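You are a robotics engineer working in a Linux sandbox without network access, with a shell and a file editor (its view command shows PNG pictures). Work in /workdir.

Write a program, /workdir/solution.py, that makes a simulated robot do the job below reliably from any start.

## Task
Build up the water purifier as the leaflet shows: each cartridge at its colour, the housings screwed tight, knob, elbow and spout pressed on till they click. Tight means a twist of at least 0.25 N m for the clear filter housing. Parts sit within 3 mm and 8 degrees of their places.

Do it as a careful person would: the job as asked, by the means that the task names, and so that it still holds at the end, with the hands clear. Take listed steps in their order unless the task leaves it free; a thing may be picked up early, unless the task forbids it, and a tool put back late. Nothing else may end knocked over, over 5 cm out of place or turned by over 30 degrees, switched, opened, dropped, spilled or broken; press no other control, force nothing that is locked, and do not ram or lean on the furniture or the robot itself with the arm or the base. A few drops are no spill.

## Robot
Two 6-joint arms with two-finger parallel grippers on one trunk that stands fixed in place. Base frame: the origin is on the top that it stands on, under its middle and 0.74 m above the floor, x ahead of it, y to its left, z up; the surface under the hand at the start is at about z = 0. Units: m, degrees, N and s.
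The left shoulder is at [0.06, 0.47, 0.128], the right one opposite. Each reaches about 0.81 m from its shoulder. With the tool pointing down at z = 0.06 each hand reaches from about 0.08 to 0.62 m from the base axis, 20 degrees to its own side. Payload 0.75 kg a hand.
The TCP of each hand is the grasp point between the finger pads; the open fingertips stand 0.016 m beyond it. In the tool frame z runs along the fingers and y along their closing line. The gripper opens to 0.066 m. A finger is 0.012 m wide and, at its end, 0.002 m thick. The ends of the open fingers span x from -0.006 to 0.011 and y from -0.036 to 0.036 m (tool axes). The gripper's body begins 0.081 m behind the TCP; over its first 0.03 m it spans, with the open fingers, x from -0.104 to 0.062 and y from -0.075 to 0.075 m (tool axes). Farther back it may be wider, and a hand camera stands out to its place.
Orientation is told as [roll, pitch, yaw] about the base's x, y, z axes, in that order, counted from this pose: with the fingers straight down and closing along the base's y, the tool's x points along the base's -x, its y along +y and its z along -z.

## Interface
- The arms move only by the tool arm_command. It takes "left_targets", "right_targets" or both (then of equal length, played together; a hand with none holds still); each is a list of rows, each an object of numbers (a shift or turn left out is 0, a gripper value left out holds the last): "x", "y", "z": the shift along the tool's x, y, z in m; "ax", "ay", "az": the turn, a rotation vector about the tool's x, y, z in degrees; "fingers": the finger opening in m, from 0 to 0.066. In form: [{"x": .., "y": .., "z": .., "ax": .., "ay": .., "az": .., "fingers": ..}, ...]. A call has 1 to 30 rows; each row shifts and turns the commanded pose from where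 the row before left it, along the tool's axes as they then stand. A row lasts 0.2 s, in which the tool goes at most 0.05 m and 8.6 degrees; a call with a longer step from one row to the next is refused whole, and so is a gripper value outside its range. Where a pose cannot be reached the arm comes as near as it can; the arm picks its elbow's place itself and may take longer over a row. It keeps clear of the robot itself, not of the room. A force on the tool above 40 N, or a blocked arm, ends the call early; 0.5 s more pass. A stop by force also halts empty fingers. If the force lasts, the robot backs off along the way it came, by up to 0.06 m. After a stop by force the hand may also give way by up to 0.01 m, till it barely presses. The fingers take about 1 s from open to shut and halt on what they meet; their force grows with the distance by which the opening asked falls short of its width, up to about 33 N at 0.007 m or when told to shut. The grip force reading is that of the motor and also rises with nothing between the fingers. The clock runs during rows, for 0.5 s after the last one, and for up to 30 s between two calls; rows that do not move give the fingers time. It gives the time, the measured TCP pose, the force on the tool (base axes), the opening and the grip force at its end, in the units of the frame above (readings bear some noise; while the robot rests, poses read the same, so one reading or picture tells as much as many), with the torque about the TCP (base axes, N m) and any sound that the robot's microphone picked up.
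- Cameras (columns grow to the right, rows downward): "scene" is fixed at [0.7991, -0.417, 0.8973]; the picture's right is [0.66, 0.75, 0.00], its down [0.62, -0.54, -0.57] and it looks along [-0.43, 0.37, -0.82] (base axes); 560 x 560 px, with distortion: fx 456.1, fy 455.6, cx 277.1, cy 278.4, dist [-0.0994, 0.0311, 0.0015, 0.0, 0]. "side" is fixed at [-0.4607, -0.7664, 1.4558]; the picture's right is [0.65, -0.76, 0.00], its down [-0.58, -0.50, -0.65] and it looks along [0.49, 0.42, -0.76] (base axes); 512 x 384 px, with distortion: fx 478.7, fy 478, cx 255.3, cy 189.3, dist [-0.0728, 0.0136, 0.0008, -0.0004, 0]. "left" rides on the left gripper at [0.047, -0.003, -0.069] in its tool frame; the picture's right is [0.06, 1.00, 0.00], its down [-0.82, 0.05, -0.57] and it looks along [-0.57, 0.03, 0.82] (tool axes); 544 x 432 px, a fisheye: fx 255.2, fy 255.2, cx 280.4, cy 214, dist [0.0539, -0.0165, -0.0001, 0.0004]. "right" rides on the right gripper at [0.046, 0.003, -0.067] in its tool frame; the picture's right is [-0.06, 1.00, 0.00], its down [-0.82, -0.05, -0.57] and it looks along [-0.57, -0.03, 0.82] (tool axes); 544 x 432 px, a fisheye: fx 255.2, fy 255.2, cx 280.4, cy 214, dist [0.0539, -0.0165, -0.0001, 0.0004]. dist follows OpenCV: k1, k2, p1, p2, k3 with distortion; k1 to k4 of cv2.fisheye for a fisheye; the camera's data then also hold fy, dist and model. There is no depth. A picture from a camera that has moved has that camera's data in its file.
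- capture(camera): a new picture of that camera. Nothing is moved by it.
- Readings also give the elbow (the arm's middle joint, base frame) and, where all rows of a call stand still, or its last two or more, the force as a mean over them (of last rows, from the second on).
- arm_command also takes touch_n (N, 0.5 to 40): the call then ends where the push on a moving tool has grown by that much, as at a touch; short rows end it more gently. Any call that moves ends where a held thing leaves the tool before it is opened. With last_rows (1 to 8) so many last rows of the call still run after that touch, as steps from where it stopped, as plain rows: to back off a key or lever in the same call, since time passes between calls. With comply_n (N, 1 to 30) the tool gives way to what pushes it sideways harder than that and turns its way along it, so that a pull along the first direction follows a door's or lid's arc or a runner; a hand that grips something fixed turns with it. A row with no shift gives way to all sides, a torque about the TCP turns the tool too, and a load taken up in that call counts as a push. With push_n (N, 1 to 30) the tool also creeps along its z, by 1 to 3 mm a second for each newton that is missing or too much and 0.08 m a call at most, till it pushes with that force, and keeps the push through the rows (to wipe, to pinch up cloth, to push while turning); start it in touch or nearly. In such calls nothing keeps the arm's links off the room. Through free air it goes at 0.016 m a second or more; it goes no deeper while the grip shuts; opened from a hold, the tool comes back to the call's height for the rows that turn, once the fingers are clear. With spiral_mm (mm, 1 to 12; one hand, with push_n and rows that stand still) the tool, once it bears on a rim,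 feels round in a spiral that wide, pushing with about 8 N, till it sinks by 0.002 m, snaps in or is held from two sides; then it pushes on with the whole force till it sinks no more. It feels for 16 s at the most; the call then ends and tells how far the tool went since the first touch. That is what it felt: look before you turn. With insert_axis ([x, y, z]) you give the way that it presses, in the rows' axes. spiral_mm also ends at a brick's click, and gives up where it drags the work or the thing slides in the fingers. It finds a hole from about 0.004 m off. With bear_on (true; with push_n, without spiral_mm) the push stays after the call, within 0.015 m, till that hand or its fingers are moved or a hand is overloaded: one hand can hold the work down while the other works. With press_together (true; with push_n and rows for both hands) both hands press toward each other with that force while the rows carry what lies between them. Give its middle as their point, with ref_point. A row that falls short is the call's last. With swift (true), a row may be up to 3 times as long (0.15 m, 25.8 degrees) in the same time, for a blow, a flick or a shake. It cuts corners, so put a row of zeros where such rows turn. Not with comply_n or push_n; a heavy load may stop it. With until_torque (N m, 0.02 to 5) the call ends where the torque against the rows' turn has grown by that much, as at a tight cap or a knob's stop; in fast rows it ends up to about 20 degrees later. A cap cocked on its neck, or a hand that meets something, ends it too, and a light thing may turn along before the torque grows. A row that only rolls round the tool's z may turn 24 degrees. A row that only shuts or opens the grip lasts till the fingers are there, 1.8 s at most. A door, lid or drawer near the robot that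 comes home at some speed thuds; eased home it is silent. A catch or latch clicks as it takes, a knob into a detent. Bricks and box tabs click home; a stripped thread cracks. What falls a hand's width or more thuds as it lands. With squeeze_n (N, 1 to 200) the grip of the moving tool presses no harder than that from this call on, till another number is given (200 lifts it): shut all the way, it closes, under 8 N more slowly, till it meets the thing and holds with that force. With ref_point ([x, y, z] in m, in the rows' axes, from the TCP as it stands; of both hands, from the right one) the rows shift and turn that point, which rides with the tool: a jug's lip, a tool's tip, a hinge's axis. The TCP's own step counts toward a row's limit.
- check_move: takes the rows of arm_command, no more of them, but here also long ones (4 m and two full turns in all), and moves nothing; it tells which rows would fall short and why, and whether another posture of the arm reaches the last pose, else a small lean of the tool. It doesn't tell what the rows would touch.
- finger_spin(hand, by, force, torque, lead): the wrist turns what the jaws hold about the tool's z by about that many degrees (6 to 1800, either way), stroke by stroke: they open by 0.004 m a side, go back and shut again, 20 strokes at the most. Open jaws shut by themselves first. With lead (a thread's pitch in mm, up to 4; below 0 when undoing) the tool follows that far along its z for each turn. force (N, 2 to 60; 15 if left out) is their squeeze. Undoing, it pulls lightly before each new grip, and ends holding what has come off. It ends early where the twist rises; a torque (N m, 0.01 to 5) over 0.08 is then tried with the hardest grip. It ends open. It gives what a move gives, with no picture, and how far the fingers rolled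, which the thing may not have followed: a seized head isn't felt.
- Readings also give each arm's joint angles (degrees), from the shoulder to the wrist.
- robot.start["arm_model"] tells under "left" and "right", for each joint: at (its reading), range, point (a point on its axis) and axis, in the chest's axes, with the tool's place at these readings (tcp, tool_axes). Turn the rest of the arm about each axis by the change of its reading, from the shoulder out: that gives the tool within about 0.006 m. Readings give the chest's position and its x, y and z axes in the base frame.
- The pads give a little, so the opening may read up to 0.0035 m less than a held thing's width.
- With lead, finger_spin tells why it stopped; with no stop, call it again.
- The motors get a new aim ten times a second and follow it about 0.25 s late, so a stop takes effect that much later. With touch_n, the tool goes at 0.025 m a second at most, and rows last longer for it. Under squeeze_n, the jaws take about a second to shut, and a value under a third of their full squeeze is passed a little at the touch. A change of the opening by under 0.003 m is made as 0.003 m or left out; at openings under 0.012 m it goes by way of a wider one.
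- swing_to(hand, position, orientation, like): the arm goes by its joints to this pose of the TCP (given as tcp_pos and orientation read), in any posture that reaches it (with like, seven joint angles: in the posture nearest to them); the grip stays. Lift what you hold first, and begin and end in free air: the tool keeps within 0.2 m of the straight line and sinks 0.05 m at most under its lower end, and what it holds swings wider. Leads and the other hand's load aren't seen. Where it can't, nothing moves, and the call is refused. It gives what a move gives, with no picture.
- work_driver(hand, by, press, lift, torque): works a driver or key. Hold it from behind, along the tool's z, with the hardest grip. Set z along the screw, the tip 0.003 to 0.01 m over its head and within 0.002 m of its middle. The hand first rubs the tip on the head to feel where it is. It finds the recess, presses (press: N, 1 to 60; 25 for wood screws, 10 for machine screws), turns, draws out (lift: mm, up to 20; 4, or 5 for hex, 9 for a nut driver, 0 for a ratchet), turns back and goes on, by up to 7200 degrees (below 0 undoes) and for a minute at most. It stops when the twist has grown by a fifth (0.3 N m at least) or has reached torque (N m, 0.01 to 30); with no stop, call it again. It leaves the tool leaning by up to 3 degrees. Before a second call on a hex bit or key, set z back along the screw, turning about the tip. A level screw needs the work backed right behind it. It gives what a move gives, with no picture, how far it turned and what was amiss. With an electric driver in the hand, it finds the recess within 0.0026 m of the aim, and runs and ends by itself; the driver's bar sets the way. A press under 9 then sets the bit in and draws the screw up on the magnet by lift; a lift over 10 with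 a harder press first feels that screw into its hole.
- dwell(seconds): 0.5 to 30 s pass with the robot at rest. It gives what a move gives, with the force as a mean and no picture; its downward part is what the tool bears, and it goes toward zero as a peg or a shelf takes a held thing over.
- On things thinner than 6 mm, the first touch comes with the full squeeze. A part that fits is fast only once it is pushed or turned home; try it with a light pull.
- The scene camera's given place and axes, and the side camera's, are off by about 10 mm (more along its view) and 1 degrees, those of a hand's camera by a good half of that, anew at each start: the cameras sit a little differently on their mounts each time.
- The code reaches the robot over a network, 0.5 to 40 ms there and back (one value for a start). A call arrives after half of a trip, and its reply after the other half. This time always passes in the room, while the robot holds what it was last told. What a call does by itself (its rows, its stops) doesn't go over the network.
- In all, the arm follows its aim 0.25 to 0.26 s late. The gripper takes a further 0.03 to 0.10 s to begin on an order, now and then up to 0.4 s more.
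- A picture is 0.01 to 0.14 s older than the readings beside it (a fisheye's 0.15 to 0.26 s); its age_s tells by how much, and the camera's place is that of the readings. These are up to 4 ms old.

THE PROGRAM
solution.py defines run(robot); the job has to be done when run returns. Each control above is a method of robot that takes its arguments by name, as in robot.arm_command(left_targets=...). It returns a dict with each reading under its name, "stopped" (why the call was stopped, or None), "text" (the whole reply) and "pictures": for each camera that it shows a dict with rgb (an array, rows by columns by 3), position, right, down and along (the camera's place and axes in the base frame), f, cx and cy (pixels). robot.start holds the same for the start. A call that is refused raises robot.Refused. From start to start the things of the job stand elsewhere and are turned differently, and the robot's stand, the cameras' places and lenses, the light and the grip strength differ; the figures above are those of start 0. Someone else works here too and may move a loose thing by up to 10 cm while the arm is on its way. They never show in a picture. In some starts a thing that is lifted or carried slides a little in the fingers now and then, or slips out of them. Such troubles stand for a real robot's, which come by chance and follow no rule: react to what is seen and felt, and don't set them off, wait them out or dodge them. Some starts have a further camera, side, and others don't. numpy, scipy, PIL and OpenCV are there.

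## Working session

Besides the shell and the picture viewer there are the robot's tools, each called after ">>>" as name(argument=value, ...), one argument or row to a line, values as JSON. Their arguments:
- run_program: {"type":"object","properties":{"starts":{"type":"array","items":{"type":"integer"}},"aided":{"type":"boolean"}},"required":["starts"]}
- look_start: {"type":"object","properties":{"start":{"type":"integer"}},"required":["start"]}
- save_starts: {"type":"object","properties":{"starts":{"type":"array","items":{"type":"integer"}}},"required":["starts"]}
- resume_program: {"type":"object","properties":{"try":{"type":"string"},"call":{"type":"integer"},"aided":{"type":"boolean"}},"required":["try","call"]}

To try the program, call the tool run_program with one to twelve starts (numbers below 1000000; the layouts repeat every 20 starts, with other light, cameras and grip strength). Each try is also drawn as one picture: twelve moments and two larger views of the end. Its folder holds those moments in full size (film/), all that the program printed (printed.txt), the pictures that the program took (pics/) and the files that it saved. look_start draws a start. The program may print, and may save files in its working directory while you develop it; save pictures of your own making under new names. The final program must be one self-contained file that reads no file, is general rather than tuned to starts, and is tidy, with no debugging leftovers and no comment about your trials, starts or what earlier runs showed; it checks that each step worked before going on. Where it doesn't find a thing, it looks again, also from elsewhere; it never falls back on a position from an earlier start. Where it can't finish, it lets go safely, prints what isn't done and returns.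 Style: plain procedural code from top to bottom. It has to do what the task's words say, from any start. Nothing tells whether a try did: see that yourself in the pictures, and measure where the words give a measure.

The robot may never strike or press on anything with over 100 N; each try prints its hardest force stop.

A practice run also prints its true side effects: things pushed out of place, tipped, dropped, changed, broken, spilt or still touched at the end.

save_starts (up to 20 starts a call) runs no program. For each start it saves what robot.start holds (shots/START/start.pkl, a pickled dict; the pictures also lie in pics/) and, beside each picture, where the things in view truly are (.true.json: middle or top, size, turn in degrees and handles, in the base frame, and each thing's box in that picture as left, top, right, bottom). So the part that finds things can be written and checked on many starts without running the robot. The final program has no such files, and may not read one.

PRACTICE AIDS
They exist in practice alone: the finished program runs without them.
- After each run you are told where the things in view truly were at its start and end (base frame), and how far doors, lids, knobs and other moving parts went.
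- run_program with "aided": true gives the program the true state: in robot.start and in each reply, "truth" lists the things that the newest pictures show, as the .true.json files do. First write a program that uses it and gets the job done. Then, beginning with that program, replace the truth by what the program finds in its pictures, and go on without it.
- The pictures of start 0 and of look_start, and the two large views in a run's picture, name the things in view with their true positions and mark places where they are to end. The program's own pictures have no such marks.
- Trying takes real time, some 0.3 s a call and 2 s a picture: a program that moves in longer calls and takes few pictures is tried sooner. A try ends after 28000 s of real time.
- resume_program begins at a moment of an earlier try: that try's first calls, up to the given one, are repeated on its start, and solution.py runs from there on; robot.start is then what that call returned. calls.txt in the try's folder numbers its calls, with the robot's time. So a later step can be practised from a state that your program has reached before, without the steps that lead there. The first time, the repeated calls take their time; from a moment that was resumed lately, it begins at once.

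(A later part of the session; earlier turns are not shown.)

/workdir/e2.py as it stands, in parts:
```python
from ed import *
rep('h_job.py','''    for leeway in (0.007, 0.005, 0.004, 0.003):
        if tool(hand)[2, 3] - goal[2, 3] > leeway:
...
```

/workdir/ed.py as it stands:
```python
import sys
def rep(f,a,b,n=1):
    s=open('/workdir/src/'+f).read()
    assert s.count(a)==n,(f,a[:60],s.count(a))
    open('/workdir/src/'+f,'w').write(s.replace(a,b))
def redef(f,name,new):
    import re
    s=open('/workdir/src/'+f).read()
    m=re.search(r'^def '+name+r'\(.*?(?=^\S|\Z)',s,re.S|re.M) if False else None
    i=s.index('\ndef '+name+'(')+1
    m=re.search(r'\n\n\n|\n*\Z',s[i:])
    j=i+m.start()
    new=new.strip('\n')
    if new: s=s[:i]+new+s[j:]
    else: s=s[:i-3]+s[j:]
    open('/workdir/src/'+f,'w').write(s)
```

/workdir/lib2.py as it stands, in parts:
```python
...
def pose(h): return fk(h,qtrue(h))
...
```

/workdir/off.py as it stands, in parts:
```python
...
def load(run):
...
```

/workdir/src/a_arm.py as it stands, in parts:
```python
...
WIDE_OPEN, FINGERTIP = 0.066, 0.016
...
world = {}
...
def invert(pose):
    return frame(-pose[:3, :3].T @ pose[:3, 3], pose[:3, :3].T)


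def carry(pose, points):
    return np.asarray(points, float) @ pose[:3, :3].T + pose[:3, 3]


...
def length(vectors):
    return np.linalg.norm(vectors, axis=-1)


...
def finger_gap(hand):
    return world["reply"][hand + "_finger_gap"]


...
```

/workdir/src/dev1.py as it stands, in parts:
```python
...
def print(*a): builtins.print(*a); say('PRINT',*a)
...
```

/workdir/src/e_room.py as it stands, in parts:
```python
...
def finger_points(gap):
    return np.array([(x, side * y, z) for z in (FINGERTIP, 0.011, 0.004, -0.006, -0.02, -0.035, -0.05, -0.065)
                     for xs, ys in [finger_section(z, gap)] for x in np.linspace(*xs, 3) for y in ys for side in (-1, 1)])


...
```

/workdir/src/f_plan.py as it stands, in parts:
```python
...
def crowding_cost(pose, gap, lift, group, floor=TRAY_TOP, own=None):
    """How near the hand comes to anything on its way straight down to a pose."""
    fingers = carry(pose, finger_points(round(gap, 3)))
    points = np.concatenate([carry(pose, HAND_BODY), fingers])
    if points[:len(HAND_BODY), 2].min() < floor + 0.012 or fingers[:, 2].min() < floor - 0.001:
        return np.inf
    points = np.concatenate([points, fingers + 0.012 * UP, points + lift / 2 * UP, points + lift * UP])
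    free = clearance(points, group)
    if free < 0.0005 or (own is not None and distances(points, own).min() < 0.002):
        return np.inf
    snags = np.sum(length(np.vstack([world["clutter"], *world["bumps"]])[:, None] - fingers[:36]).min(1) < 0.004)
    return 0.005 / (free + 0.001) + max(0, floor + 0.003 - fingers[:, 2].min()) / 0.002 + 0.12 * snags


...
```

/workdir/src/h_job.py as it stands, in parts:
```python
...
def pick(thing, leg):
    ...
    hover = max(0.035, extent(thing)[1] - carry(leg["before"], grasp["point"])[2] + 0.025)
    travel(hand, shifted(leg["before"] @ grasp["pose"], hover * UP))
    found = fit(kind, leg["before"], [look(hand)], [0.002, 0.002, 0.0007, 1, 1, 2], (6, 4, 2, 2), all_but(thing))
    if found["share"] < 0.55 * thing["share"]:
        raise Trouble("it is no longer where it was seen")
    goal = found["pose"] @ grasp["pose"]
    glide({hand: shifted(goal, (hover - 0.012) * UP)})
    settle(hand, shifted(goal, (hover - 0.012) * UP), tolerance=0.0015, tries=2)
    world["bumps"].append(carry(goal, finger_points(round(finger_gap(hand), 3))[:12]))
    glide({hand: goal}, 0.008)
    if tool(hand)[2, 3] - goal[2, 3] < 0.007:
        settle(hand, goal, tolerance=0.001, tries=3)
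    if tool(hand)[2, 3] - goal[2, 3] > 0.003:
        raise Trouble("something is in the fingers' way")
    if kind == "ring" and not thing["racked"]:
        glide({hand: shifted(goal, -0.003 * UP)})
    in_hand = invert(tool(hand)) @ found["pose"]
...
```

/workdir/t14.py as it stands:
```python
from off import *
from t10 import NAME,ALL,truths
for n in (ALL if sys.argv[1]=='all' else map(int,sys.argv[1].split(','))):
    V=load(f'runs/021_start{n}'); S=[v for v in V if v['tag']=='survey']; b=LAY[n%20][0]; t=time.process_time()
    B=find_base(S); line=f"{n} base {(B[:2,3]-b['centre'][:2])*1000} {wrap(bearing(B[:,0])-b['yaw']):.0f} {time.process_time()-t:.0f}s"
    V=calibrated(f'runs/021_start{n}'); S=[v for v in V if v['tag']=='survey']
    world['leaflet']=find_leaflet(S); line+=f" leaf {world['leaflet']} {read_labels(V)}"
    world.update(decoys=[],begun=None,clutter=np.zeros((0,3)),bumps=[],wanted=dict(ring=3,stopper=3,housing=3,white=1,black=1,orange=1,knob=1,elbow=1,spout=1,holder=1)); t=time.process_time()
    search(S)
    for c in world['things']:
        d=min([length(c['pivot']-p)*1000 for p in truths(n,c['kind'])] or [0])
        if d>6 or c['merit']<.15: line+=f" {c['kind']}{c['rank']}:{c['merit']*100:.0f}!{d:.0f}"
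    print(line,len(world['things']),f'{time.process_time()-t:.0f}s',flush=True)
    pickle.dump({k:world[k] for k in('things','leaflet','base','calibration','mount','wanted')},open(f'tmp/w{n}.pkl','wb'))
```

```bash
cd /workdir && cat > e3.py <<'E'
from ed import *
rep('f_plan.py','''    snags = np.sum(length(np.vstack([world["clutter"], *world["bumps"]])[:, None] - fingers[:36]).min(1) < 0.004)
    return 0.005 / (free + 0.001) + max(0, floor + 0.003 - fingers[:, 2].min()) / 0.002 + 0.12 * snags''','''    x, y, z = carry(invert(pose), np.vstack([world["clutter"], *world["bumps"]])).T
    snags = np.sum((np.abs(x - 0.004) < 0.009) & (np.abs(y) < gap / 2 + 0.006) & (z < FINGERTIP + 0.003))
    return 0.005 / (free + 0.001) + max(0, floor + 0.003 - fingers[:, 2].min()) / 0.002 + 0.1 * snags''')
rep('f_plan.py','''    """How near the hand comes to anything on its way straight down to a pose."""''','''    """How near the hand comes to anything on its way straight down to a pose, and what its fingers may catch on there."""''')
rep('h_job.py','finger_points(round(finger_gap(hand), 3))[:12]','finger_points(round(finger_gap(hand), 3))[:36]')
E
python3 e3.py; python3 t46.py; python3 - <<'E'
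import pickle
L=pickle.load(open('/workdir/layouts.pkl','rb'))
for n in range(20):
    print(n,*[f"{k}:{[round(x*1000) for x in t['centre']]}t{t['tilt']}" for k in('knob','elbow','spout') for t in L[n] if k in t['name']],'lying',[t['name'].split()[0] for t in L[n] if t['tilt']>30 and 'elbow' not in t['name']])
E
(timeout 550 python3 t14.py 45,46,47 > a.txt & timeout 550 python3 t14.py 48,49 > b.txt; wait); cat a.txt b.txt
```

```text
66 150 elbow True [ 371.2 -315.4   12.3] [0.368, -0.315, 0.012] 0.88 clutter 148 [([337.0, -300.0, 12.0], 0.92, 0.84)] 0.4s
   right 18.3 False False [ 0.    -0.019  0.027] 0.0126 cam [-0. -1.  0.] [ 271. -359.   13.]
   right 9.8 False True [ 0.    -0.012  0.027] 0.0415 cam [ 0.5 -0.  -0.9] [131. -29.  33.]
   right 1.9 True True [0.    0.    0.027] 0.018 cam [-0.  -1.  -0.3] [131. -29.  31.]
68 138 knob True [ 334.5 -397.2    8.2] [0.335, -0.398, 0.01] 0.82 clutter 565 [] 0.3s
   right 3.4 True True [0.    0.    0.015] 0.028 cam [-1.   0.  -0.3] [249. -41.  35.]
64 152 elbow True [ 379.8 -290.9   11.8] [0.38, -0.287, 0.012] 0.88 clutter 561 [([377.0, -351.0, 12.0], 0.78, 0.68)] 0.4s
   right 9.8 False True [ 0.    -0.012  0.027] 0.0415 cam [ 0.5 -0.  -0.9] [361. -48.  33.]
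   right 1.1 True True [0.    0.    0.027] 0.018 cam [-0.  -1.  -0.3] [137. -37.  31.]
61 151 elbow True [ 342.5 -429.6   12.2] [0.342, -0.429, 0.012] 0.99 clutter 220 [([332.0, -398.0, 11.0], 0.77, 0.7)] 0.4s
   right 9.3 False True [ 0.    -0.012  0.027] 0.0415 cam [ 0.5 -0.  -0.9] [132. -33.  33.]
   right 1.3 True True [0.    0.    0.027] 0.018 cam [-0.  -1.  -0.3] [132. -33.  31.]
63 145 elbow True [ 375.2 -352.7   22.3] [0.37, -0.354, 0.022] 0.85 clutter 673 [] 0.4s
   right 0.9 True True [0.    0.    0.027] 0.018 cam [-0.  -1.  -0.3] [137. -30.  31.]
63 152 spout True [ 359.7 -258.3   73.4] [0.354, -0.26, 0.076] 0.89 clutter 254 [] 1.1s
   right 1.0 True True [0.   0.   0.06] 0.009 cam [0. 1. 0.] [360. -47.  31.]
61 144 knob True [ 256.4 -475.1   13.8] [0.257, -0.474, 0.014] 1.0 clutter 606 [] 0.2s
   right 1.1 True True [0.    0.    0.015] 0.028 cam [ 1.  -0.   0.3] [244. -43.  35.]
64 185 spout True [ 353.3 -257.7   73.4] [0.356, -0.253, 0.076] 0.89 clutter 240 [([380.0, -352.0, 12.0], 0.93, 0.8)] 1.1s
   right 1.0 True True [0.   0.   0.06] 0.009 cam [0. 1. 0.] [360. -48.  31.]
0 knob:[281, -342, 14]t0 elbow:[412, -279, 12]t90 spout:[359, -205, 76]t3 lying ['clear']
1 knob:[257, -474, 14]t0 elbow:[342, -429, 12]t90 spout:[305, -302, 76]t3 lying []
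2 knob:[246, -346, 14]t0 elbow:[360, -266, 12]t90 spout:[309, -205, 76]t3 lying ['clear']
3 knob:[289, -427, 14]t0 elbow:[373, -350, 22]t0 spout:[359, -255, 76]t3 lying ['clear']
4 knob:[301, -372, 14]t0 elbow:[380, -287, 12]t90 spout:[353, -252, 76]t3 lying ['blue', 'clear']
5 knob:[303, -546, 10]t0 elbow:[377, -371, 12]t90 spout:[359, -305, 76]t3 lying ['blue', 'clear', 'clear', 'clear']
6 knob:[298, -365, 14]t0 elbow:[368, -315, 12]t90 spout:[309, -205, 76]t3 lying ['clear', 'clear']
7 knob:[295, -549, 10]t0 elbow:[323, -400, 22]t0 spout:[309, -305, 76]t3 lying ['clear', 'clear']
8 knob:[335, -398, 10]t0 elbow:[374, -212, 12]t90 spout:[346, -164, 76]t3 lying ['clear', 'clear']
9 knob:[348, -346, 14]t0 elbow:[414, -299, 12]t90 spout:[359, -255, 76]t3 lying ['clear']
10 knob:[278, -260, 14]t0 elbow:[354, -222, 12]t90 spout:[309, -155, 76]t3 lying []
11 knob:[247, -292, 14]t0 elbow:[356, -267, 12]t90 spout:[309, -205, 76]t3 lying ['clear', 'clear']
12 knob:[247, -315, 14]t0 elbow:[351, -288, 12]t90 spout:[309, -205, 76]t3 lying ['clear', 'clear']
13 knob:[298, -386, 14]t0 elbow:[373, -350, 22]t0 spout:[359, -255, 76]t3 lying ['clear', 'clear']
14 knob:[170, -384, 10]t0 elbow:[386, -294, 12]t90 spout:[359, -155, 76]t3 lying ['clear']
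15 knob:[295, -403, 14]t0 elbow:[346, -303, 12]t90 spout:[309, -255, 76]t3 lying ['clear']
16 knob:[235, -441, 14]t0 elbow:[340, -404, 12]t90 spout:[286, -304, 76]t3 lying ['clear']
17 knob:[298, -338, 14]t0 elbow:[353, -326, 12]t90 spout:[309, -205, 76]t3 lying ['clear', 'clear']
18 knob:[277, -386, 14]t0 elbow:[337, -263, 12]t90 spout:[309, -205, 76]t3 lying ['clear', 'clear', 'clear']
19 knob:[230, -462, 14]t0 elbow:[328, -420, 12]t90 spout:[309, -305, 76]t3 lying ['clear', 'clear']
45 base [-6.535 -4.046] -5 7s leaf [ 0.558 -0.072] ['white', 'black', 'orange'] 15 14s
46 base [-6.426 -0.192] -1 6s leaf [0.506 0.032] None 15 15s
47 base [9.739 5.383] -3 6s leaf [ 0.506 -0.074] ['white', 'black', 'orange'] 15 16s
48 base [-10.504 -17.196] -2 7s leaf [0.554 0.082] ['white', 'black', 'orange'] 15 14s
49 base [-16.083   8.049] 0 7s leaf [ 0.558 -0.014] ['white', 'black', 'orange'] spout0:13!762 15 13s
```

View /workdir/m.png

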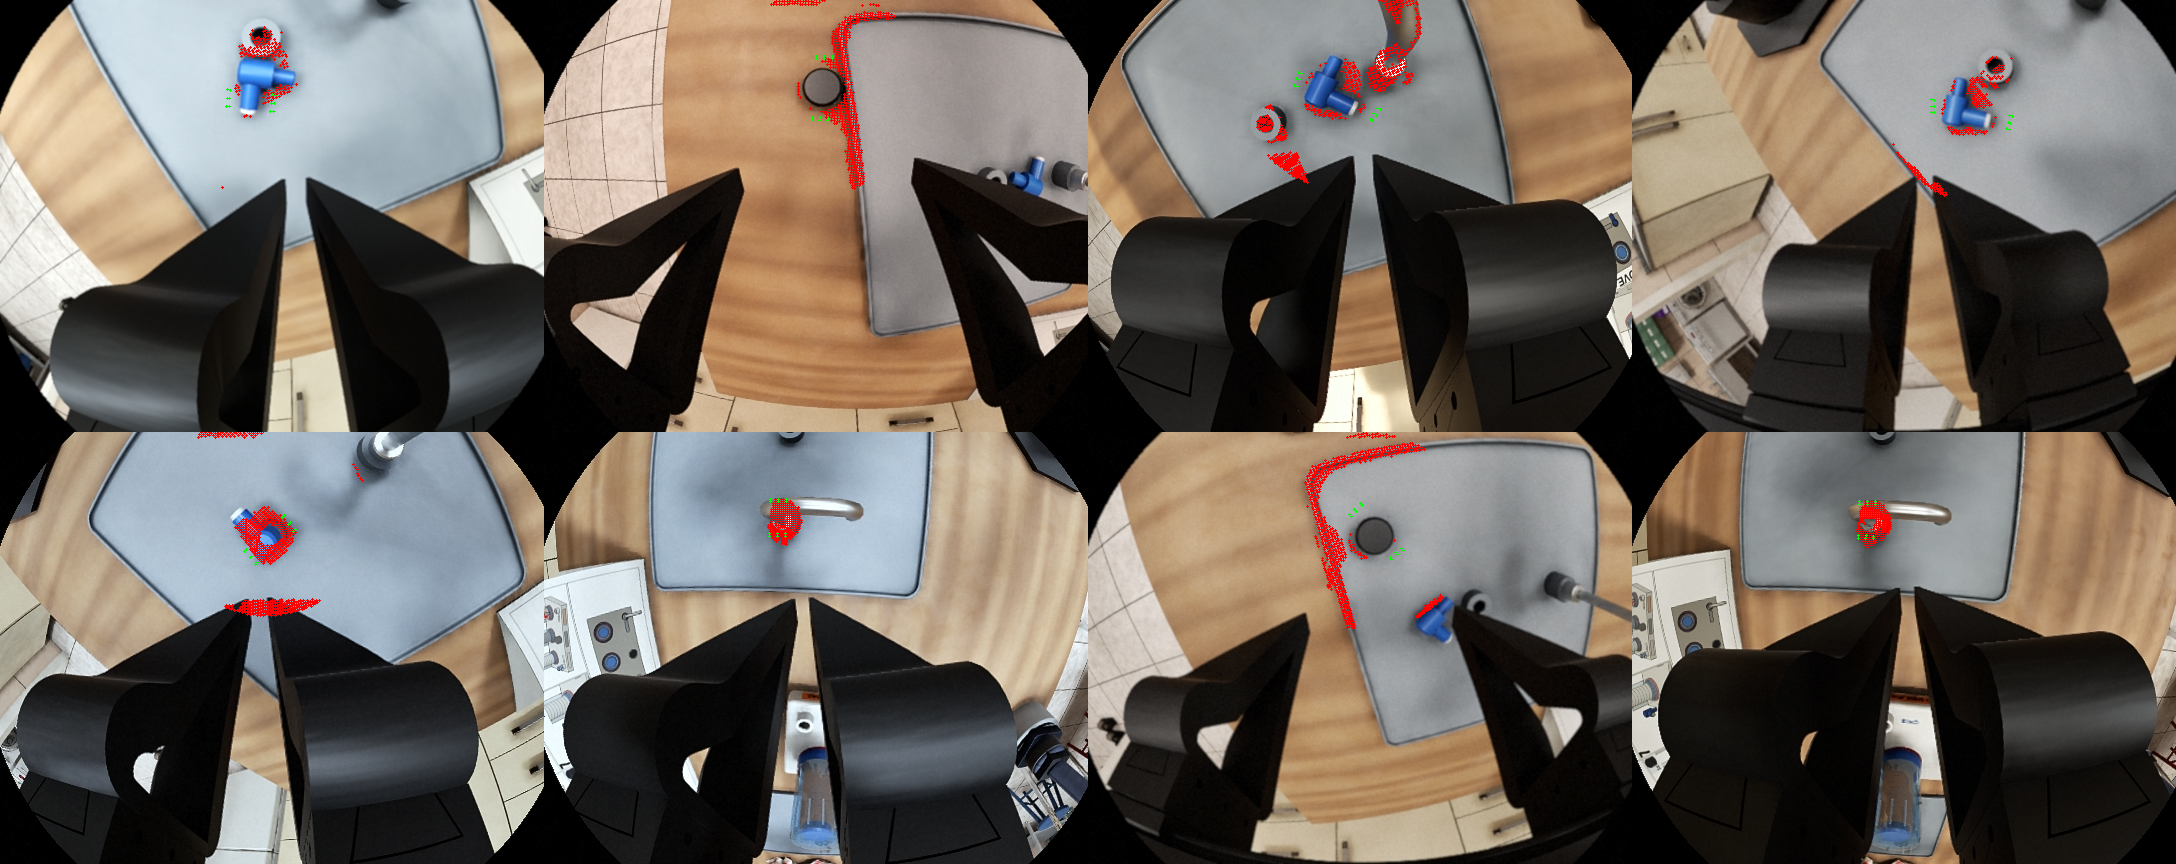

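```bash
cd /workdir && wc -l src/*.py solution.py && cat src/h_job.py
```

```text
   311 src/a_arm.py
   113 src/b_shapes.py
   323 src/c_eye.py
   205 src/d_find.py
    42 src/dev0.py
   118 src/dev1.py
   270 src/e_room.py
    10 src/exp_head.py
   142 src/f_plan.py
   157 src/g_base.py
   459 src/h_job.py
  1979 solution.py
  4129 total


# ---------------------------------------------------------------- picking up and putting down

SPOTS = np.vstack([np.zeros(3), circle(0.0022, 7)[[0, 3, 1, 4, 2, 5]], circle(0.0038, 6, 30, 330)])


def pick(thing, leg):
    hand, grasp, kind = leg["hand"], leg["grasp"], thing["kind"]
    give_way_to(hand)
    grip(opening_for(grasp), hand)
    hover = max(0.035, extent(thing)[1] - carry(leg["before"], grasp["point"])[2] + 0.025)
    travel(hand, shifted(leg["before"] @ grasp["pose"], hover * UP))
    found = fit(kind, leg["before"], [look(hand)], [0.002, 0.002, 0.0007, 1, 1, 2], (6, 4, 2, 2), all_but(thing))
    if found["share"] < 0.55 * thing["share"]:
        raise Trouble("it is no longer where it was seen")
    goal = found["pose"] @ grasp["pose"]
    glide({hand: shifted(goal, (hover - 0.012) * UP)})
    settle(hand, shifted(goal, (hover - 0.012) * UP), tolerance=0.0015, tries=2)
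    world["bumps"].append(carry(goal, finger_points(round(finger_gap(hand), 3))[:36]))
    glide({hand: goal}, 0.008)
    if tool(hand)[2, 3] - goal[2, 3] < 0.007:
        settle(hand, goal, tolerance=0.001, tries=3)
    if tool(hand)[2, 3] - goal[2, 3] > 0.003:
        raise Trouble("something is in the fingers' way")
    if kind == "ring" and not thing["racked"]:
        glide({hand: shifted(goal, -0.003 * UP)})
    in_hand = invert(tool(hand)) @ found["pose"]
    grip(0, hand)
    closing, point = in_hand[:3, :3] @ grasp["pose"][:3, 1], carry(in_hand, grasp["point"])
    squaring = unit(np.cross(closing, [0, 1, 0])) * angle_between(closing, np.array([0, 1, 0]))
    world["held"][hand] = {"kind": kind, "grasp": grasp, "resting": True, "failures": thing.get("failures", 0),
                           "in_hand": nudged(in_hand, np.array([0, -point[1], 0, *squaring]), point)}
    forget(thing)
    check_hold(hand)
    world["bumps"].pop()
    rise(hand, 0.03)
    world["held"][hand]["resting"] = False
    world["heard"].clear()


def still_held(hand):
    width = world["held"][hand]["grasp"]["width"]
    return -min(0.0045, 0.55 * width) < finger_gap(hand) - width < 0.0025


def check_hold(hand):
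    if not still_held(hand):
        raise Trouble("it is not between the fingers as it should be")


def load_of(hand):
    load = world["held"][hand]
    return {"kind": load["kind"], "pose": tool(hand) @ load["in_hand"], "merit": 1.0, "failures": load["failures"]}


def refit_load(hand, view):
    """Sees how the held thing sits in the fingers now; it may have slid."""
    load, pose, others = load_of(hand), tool(hand), all_but(None)
    ring = load["kind"] == "ring"
    spread = [0.002, 0.001, 0.002, 5, 5, 3] if ring else [0.002, 0.0007, 0.002, 1, 3, 1]
    found = [fit(load["kind"], shifted(load["pose"], -slide * UP), [view], spread, (13, 8, 5, 3, 2), others, pose[:3, :3])
             for slide in ([0] if ring else [0, 0.005, 0.01])]
    best = found[int(np.argmax([result["share"] - 0.03 * number for number, result in enumerate(found)]))]
    if best["share"] > 0.5 and best["support"] > 9:
        world["held"][hand]["in_hand"] = invert(pose) @ best["pose"]


def foot_of(hand):
    """The held thing's origin, in the tool's frame."""
    return world["held"][hand]["in_hand"][:3, 3]


def line_up(leg):
    """Brings the held thing to just above its place, as the best view of the base shows that. Gives the tool's goal."""
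    hand, load, place = leg["hand"], world["held"][leg["hand"]], leg["after"]
    sightings = []
    travel(hand, shifted(place @ invert(load["in_hand"]), (leg["entry"] + 0.022) * UP))
    for _ in range(4):
        view = look(hand)
        check_hold(hand)
        refit_load(hand, view)
        if "seat" in leg:
            sightings.append(refit_base(view, solids_of([load_of(hand)])))
            place = max(reversed(sightings), key=lambda found: min(found["support"], 60))["pose"] @ leg["seat"]
        goal = place @ invert(load["in_hand"])
        above = shifted(goal, (leg["entry"] + 0.005) * UP)
        missing = length(carry(above, foot_of(hand)) - carry(tool(hand), foot_of(hand)))
        if missing > 0.003:
            glide({hand: above}, 0.008)
        settle(hand, above, foot_of(hand))
        if missing < 0.003 or "seat" not in leg:
            break
    return goal


def height_over(hand, goal):
    return (carry(tool(hand), foot_of(hand)) - carry(goal, foot_of(hand)))[2]


def sinks_to(hand, goal, height, pace=0.004):
    """Lowers the held thing to this height over its goal. Tells whether it came along."""
    glide({hand: shifted(goal, height * UP)}, pace)
    check_hold(hand)
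    return height_over(hand, goal) < height + 0.0055


def feel_down(hand, goal, wanted):
    """Lowers the held thing in short steps, till it is under the wanted height or meets something. Gives its height."""
    height = height_over(hand, goal)
    for step in range(12):
        settle(hand, shifted(goal, (height - 0.0035) * UP), foot_of(hand), tries=1)
        before, height = height, height_over(hand, goal)
        if height < wanted or (step and before - height < 0.001):
            break
    return height


def find_opening(hand, goal, entry, count):
    """Feels for the opening at several spots around the goal. Gives the goal under the spot where the thing went in, or None."""
    rim = entry + 0.002
    for aside in SPOTS[:count]:
        aim = shifted(goal, about_z(bearing(goal[:, 1]) - 90) @ aside)
        settle(hand, shifted(aim, (rim + 0.003) * UP), foot_of(hand), 0.0005)
        height = feel_down(hand, aim, entry - 0.0065)
        check_hold(hand)
        if height < entry - 0.0065:
            return aim
        rim = max(height, entry - 0.002)
        settle(hand, shifted(tool(hand), (rim + 0.004 - height) * UP), foot_of(hand), 0.001, 2)
    return None


def lower(leg):
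    """Lowers the held thing into its place. Gives the tool's goal."""
    hand, entry = leg["hand"], leg["entry"]
    for count in (7, len(SPOTS)):
        goal = line_up(leg)
        way_in = find_opening(hand, goal, entry, count) if entry > 0.012 else goal
        if way_in is not None and entry > 0.03:
            if sinks_to(hand, way_in, 0.007, 0.012):
                settle(hand, shifted(goal, 0.007 * UP), foot_of(hand))
            way_in = goal if height_over(hand, goal) < 0.0125 else None
        if way_in is not None and sinks_to(hand, way_in, -0.001):
            world["held"][hand]["resting"] = True
            return way_in
        glide({hand: shifted(goal, (entry + 0.022) * UP)}, 0.008)
    raise Trouble("it does not go into its place")


def release(hand):
    """Opens the fingers and lifts them clear. Gives the thing as it should now lie."""
    thing, opening = load_of(hand), max(opening_for(world["held"][hand]["grasp"]) - 0.003, finger_gap(hand) + 0.007)
    del world["held"][hand]
    world["things"].append(thing)
    relax(hand)
    grip(opening, hand)
    rise(hand, max(0.03, extent(thing)[1] + 0.015 - carry(tool(hand), hand_points(hand))[:, 2].min()))
    return thing


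def put_aside(hand):
    """Sets the held thing down on a bare spot, tilted as it is."""
    load, group = load_of(hand), obstacles()
    foot = np.append(centre_of(load)[:2], min(extent(load)[0], carry(tool(hand), hand_points(hand))[:, 2].min()))
    goals = [pose @ shifted(tool(hand), -foot) for spot in free_spots(group) for pose in turns_of(frame(spot + 0.002 * UP))]
    cost, number = easiest(hand, goals, finger_gap(hand) + 0.012, 0.03, group)
    if not np.isfinite(cost):
        raise Trouble("there is no room to put it down")
    travel(hand, shifted(goals[number], 0.03 * UP))
    glide({hand: goals[number]}, 0.006)


def let_go(hand):
    """Leaves the hand empty and clear, whatever state it is in."""
    load = world["held"].get(hand)
    with contextlib.suppress(Trouble):
        if load and not load["resting"] and still_held(hand):
            rise(hand, 0.02)
            put_aside(hand)
    with contextlib.suppress(Trouble):
        if load:
            dropped = not load["resting"] and not still_held(hand)
            thing = release(hand)
            if dropped:
                thing["pose"] = shifted(thing["pose"], (floor_under(centre_of(thing)) - extent(thing)[0]) * UP)
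        else:
            relax(hand)
            if world["reply"][hand + "_finger_force"] > 10 and finger_gap(hand) > 0.002:
                grip(finger_gap(hand) + 0.012, hand)
            rise(hand, 0.04)


def fetch(thing, seats, entry):
    """Picks a thing up, so held that it can go to one of the seats; on the way it may be put down and taken anew."""
    for _ in range(4):
        thing["failures"] = thing.get("failures", 0) + 1
        leg = plan(thing, {"poses": [world["base"] @ seat for seat in seats], "entry": entry, "on_base": True})
        pick(thing, leg)
        if leg["final"]:
            return leg
        lower(leg)
        release(leg["hand"]).update(failures=thing["failures"] - 1, merit=2.0)
        thing = locate(thing["kind"])
    raise Trouble("it cannot be taken the right way round")


# ---------------------------------------------------------------- fitting the parts

PITCH, THREAD, TIGHT = 0.003, 0.010, 0.42    # of a housing: pitch and length of its thread, and the twist at which it is left
STROKE, RUN_DOWN = 300, 750                  # degrees: one turn of the wrist, and how far a housing is turned fast
SNAPS = ("knob", "elbow", "spout")
LANDMARKS = (("housing", "blue"), ("knob", "black"))    # fitted parts that help to see where the base is
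PUSHES, PUSHING_GAP = (7, 13, 18, 24, 30, 35), 0.006

# How far over its seat a part comes to rest before it is pressed or screwed home, how long its way in is,
# and how many of the pushes it gets while it is held.
OFFERS = {"ring": (0, 0.018, 0), "stopper": (0.0055, 0.004, 2), "housing": (THREAD, 0.097, 1), "knob": (0.001, 0.013, 1),
          "elbow": (0.001, 0.013, 1), "spout": (0.001, 0.013, len(PUSHES)), **dict.fromkeys(CARTRIDGES, (0, 0.0135, 0))}


def set_ring(ring, seat):
    """The ring is offered aslant, hooked behind the boss, drawn toward the fingers and let fall."""
    wall = np.array([0, -RING_RADIUS, 0])
    offer = frame(wall + [0, 0.003, BOSS_TOP + 0.0055 - seat[2, 3]], spin([-10, 0, 0])) @ frame(-wall)
    leg = fetch(ring, [pose @ offer for pose in turns_of(seat)], OFFERS["ring"][1])
    hand, goal = leg["hand"], line_up(leg)
    glide({hand: goal}, 0.004)
    settle(hand, goal, foot_of(hand), tries=2)
    world["held"][hand]["resting"] = True
    glide({hand: shifted(goal, -0.005 * leg["after"][:3, 1] * [1, 1, 0])}, 0.002)
    return hand, release(hand)


def clicked():
    return any(word in sound for sound in world["heard"] for word in ("snap", "click"))


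def press(hand, goal, point, forces, enough=lambda force, height: False):
    """Pushes down ever harder and steers against a drift aside, till it clicks or that is enough."""
    aim = goal
    for force in forces:
        bear_down(hand, aim, point, force)
        off = carry(tool(hand), point) - carry(goal, point)
        aim = shifted(aim, -0.6 * off * [1, 1, 0])
        if clicked() or enough(force, off[2]):
            return


def set_part(thing, seat):
    """Sets a part into its place and presses it as far as the fingers' hold is good for."""
    kind = thing["kind"]
    height, entry, pushes = OFFERS[kind]
    offer = shifted(seat, height * UP)
    leg = fetch(thing, turns_of(offer) if kind in ROUND else [offer], entry)
    hand, goal = leg["hand"], lower(leg)
    press(hand, goal, foot_of(hand), PUSHES[:pushes])
    thing = release(hand)
    thing["turned"] = 0
    return hand, thing


def push_home(thing, seat):
    """Pushes on a part's top with the fingertips, as upright as may be."""
    kind, tips = thing["kind"], np.array([0.004, 0, FINGERTIP])
    top = carry(world["base"] @ seat, [0, 0, 2 * middle_of(kind)[2]])
    hand, options = nearest_hand(top), []
    for tilt in (0, 10, 20, 30):
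        poses = [frame(top - axes @ tips, axes) for roll in range(-150, 151, 15) for axes in [leaning(hand, top, tilt, roll)]]
        cost, number = easiest(hand, poses, PUSHING_GAP, 0.03, obstacles(thing))
        options.append((cost + tilt / 20, poses[number]))
    cost, goal = min(options, key=lambda option: option[0])
    if not np.isfinite(cost):
        raise Trouble("no hand reaches it from above")
    give_way_to(hand)
    grip(PUSHING_GAP, hand)
    travel(hand, shifted(goal, 0.02 * UP))
    glide({hand: shifted(goal, 0.01 * UP)})
    settle(hand, shifted(goal, 0.01 * UP), tips, 0.001, 3)
    glide({hand: goal}, 0.004)
    press(hand, goal, tips, PUSHES, lambda force, height: height < (0.0015 if kind == "stopper" and force > 20 else -0.007))
    relax(hand)
    rise(hand, 0.035)
    return hand


def twist(hand, rate):
    """One stroke of the wrist that follows the thread. Tells whether the housing is tight."""
    for _ in range(STROKE // (25 * rate)):
        if command({hand: [{"az": rate, "z": 1.2 * PITCH * rate / 360}] * 25}, until_torque=0.3)["stopped"]:
            return any(command({hand: [{"az": 1.0}]})[hand + "_wrist_torque"][2] > TIGHT for _ in range(14))
    return False


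def thread_holds(hand):
    """Pulls lightly at the gripped housing. If it comes along, it is set onto its thread anew."""
    pose = tool(hand)
    bear_down(hand, pose, np.zeros(3), -9)
    if tool(hand)[2, 3] - pose[2, 3] < 0.003:
        return True
    glide({hand: shifted(pose, 0.016 * UP)}, 0.004)
    settle(hand, shifted(pose, 0.016 * UP))
    glide({hand: shifted(pose, 0.004 * UP)}, 0.004)
    bear_down(hand, pose, np.zeros(3), PUSHES[0])
    return False


def screw_tight(housing, seat):
    """Turns a housing down from above, stroke by stroke, slowly toward the end, till the wrist feels it tight."""
    hand, engaged = nearest_hand(centre_of(housing)), False
    housing.setdefault("turned", RUN_DOWN)
    give_way_to(hand)
    grip(WIDE_OPEN, hand)
    for stroke in range(9):
        point = carry(world["base"] @ seat, [0, 0, 0.096 + max(0, THREAD - PITCH * housing["turned"] / 360)])
        if stroke == 0:
            travel(hand, frame(point + 0.042 * UP, leaning(hand, point, 0, STROKE / 2)))
            axis = (refit_base(look(hand), solids_of([housing]))["pose"] @ seat)[:2, 3]
        start = frame([*axis, point[2]], leaning(hand, point, 0, STROKE / 2))
        if stroke == 0:
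            settle(hand, shifted(start, 0.04 * UP), tolerance=0.0015, tries=2)
            glide({hand: start}, 0.008)
        else:
            swing(hand, joints_for(hand, start))
        settle(hand, start, tolerance=0.001, tries=3)
        grip(0, hand)
        if abs(finger_gap(hand) - 0.055) > 0.004:
            raise Trouble("the fingers have missed the housing")
        first = joints(hand)[5]
        tight = twist(hand, 6 if housing["turned"] < RUN_DOWN else 2)
        housing["turned"] += wrap(joints(hand)[5] - first - STROKE / 2) + STROKE / 2
        swing(hand, joints(hand))
        engaged = engaged or thread_holds(hand)
        housing["turned"] *= engaged
        relax(hand)
        grip(WIDE_OPEN, hand)
        if tight and engaged:
            rise(hand, 0.05)
            return hand
    raise Trouble("the housing does not get tight")


def sits_in(kind, pose, seat, higher=0.0, slack=1.0):
    """Whether a part sits in its seat, or by up to so much higher."""
    off = invert(seat) @ pose
    shift = carry(off, middle_of(kind)) - middle_of(kind)
    turn = angle_between(off[:3, 2], UP) if kind in ROUND else length(spin_of(off[:3, :3]))
    return length(shift - np.clip(shift[2], 0, higher) * UP) < 0.003 * slack and turn < 7.5 * slack


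def confirm(hand, thing, seat, higher=0.0, slack=1.0):
    """Looks whether a part sits in its seat: first from where the hand is, in doubt from two more sides."""
    kind, view = thing["kind"], look(hand)
    thing["pose"] = shifted(world["base"] @ seat, higher * UP)
    place = refit_base(view, solids_of([thing]))["pose"] @ seat
    found = fit(kind, shifted(place, higher * UP), [view], [0.002, 0.002, 0.003, 3, 3, 5], (8, 5, 3, 2), all_but(thing))
    if found["share"] > LEAST_SHARE.get(kind, 0.6) and sits_in(kind, found["pose"], place, higher, slack):
        return
    if not (examine(thing) and sits_in(kind, thing["pose"], world["base"] @ seat, higher, slack)):
        raise Trouble("it does not sit right")


def build_on(name, kind, seat):
    """Fits one part. Where a try goes wrong, the next goes on from how things lie then."""
    world.update(begun=kind, searches=0, heard=[], bumps=[])
    for _ in range(ATTEMPTS):
        try:
            thing = locate(kind)
            hand = nearest_hand(centre_of(thing))
            if (kind == "spout" and not clicked()) or not sits_in(kind, thing["pose"], world["base"] @ seat, OFFERS[kind][0]):
                hand, thing = (set_ring if kind == "ring" else set_part)(thing, seat)
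                if kind in ("knob", "elbow"):
                    confirm(hand, thing, seat, OFFERS[kind][0], 1.5)
            if kind in ("stopper", "knob", "elbow") and not clicked():
                hand = push_home(thing, seat)
            if kind == "housing":
                hand = screw_tight(thing, seat)
            if kind in SNAPS and not clicked():
                raise Trouble("it did not click")
            confirm(hand, thing, seat)
            forget(thing)
            world["wanted"][kind] -= 1
            world["fitted"] += [(*carry(seat, ends), radius, tint if (kind, tint) in LANDMARKS else None)
                                for *ends, radius, tint in (FLAT_RING if kind == "ring" else SHAPES[kind])]
            return
        except Trouble as trouble:
            print(f"{name}: {trouble}")
            for hand in HANDS:
                if np.abs(joints(hand) - parking(hand)).max() > 3:
                    let_go(hand)
            with contextlib.suppress(Trouble):
                seek_base()
    raise Trouble("it could not be fitted")


# ---------------------------------------------------------------- the job

ATTEMPTS = 7


def steps(colours):
    """The leaflet's steps: name, kind of part and its seat on the base."""
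    def on_bosses(name, kinds, height):
        return [(f"{name} {number + 1}", kind, frame([*boss, height])) for number, (kind, boss) in enumerate(zip(kinds, BOSSES))]

    return (on_bosses("sealing ring", ["ring"] * 3, 0.0322) + on_bosses("cartridge", colours, 0.0445)
            + on_bosses("stopper", ["stopper"] * 3, 0.1213) + on_bosses("housing", ["housing"] * 3, 0.034)
            + [("knob", "knob", frame([*STEM, 0.034])), ("elbow", "elbow", frame([*INLET, PLUG_SEAT])),
               ("spout", "spout", frame([*OUTLET, PLUG_SEAT]))])


def begin(robot):
    world.clear()
    world.update(robot=robot, reply=robot.start, calibration={hand: np.zeros(len(CALIBRATION_SPREAD)) for hand in HANDS},
                 heard=[], held={}, things=[], fitted=[], decoys=[], sightings=[], stands=[], begun=None,
                 clutter=np.zeros((0, 3)), bumps=[],
                 base=flat_pose(0.35, 0, 0), leaflet=(0.5, 0),
                 wanted={**dict.fromkeys(POSTURES, 1), "ring": 3, "stopper": 3, "housing": 3})
    world["mount"] = {hand: mount_of(hand, robot.start["pictures"][hand]) for hand in HANDS}
    world["aim"] = {hand: joints(hand) for hand in HANDS}
    for hand in sorted(HANDS, key=lambda hand: -abs(tool(hand)[1, 3])):
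        swing(hand, aloft(hand, joints(hand), CRUISE + 0.03))
        swing(hand, parking(hand))


def prepare():
    """Finds the base, calibrates the arms on it, brings it within reach and finds the parts. Gives the labels' colours."""
    for _ in range(3):
        try:
            world["base"], views = find_base_anywhere()
            world["leaflet"] = find_leaflet(views)
            calibrate_on_base(10)
            world["leaflet"] = find_leaflet(views)
            search(views)
            bring_base()
            views = calibrate_on_base(4) + survey(0)
            search(views[8:])
            colours = read_labels(views)
            if colours:
                return colours
        except Trouble as trouble:
            print("getting ready:", trouble)
    raise Trouble("the base could not be set up")


def run(robot):
    to_do = steps(CARTRIDGES)
    try:
        begin(robot)
        to_do = steps(prepare())
        while to_do:
            build_on(*to_do[0])
            to_do.pop(0)
    except Trouble as trouble:
        print("Stopped:", trouble)
    for hand in HANDS:
        with contextlib.suppress(Trouble):
            park(hand)
    print("Not done: " + ", ".join(name for name, _, _ in to_do) if to_do else "The purifier is built up.")
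```

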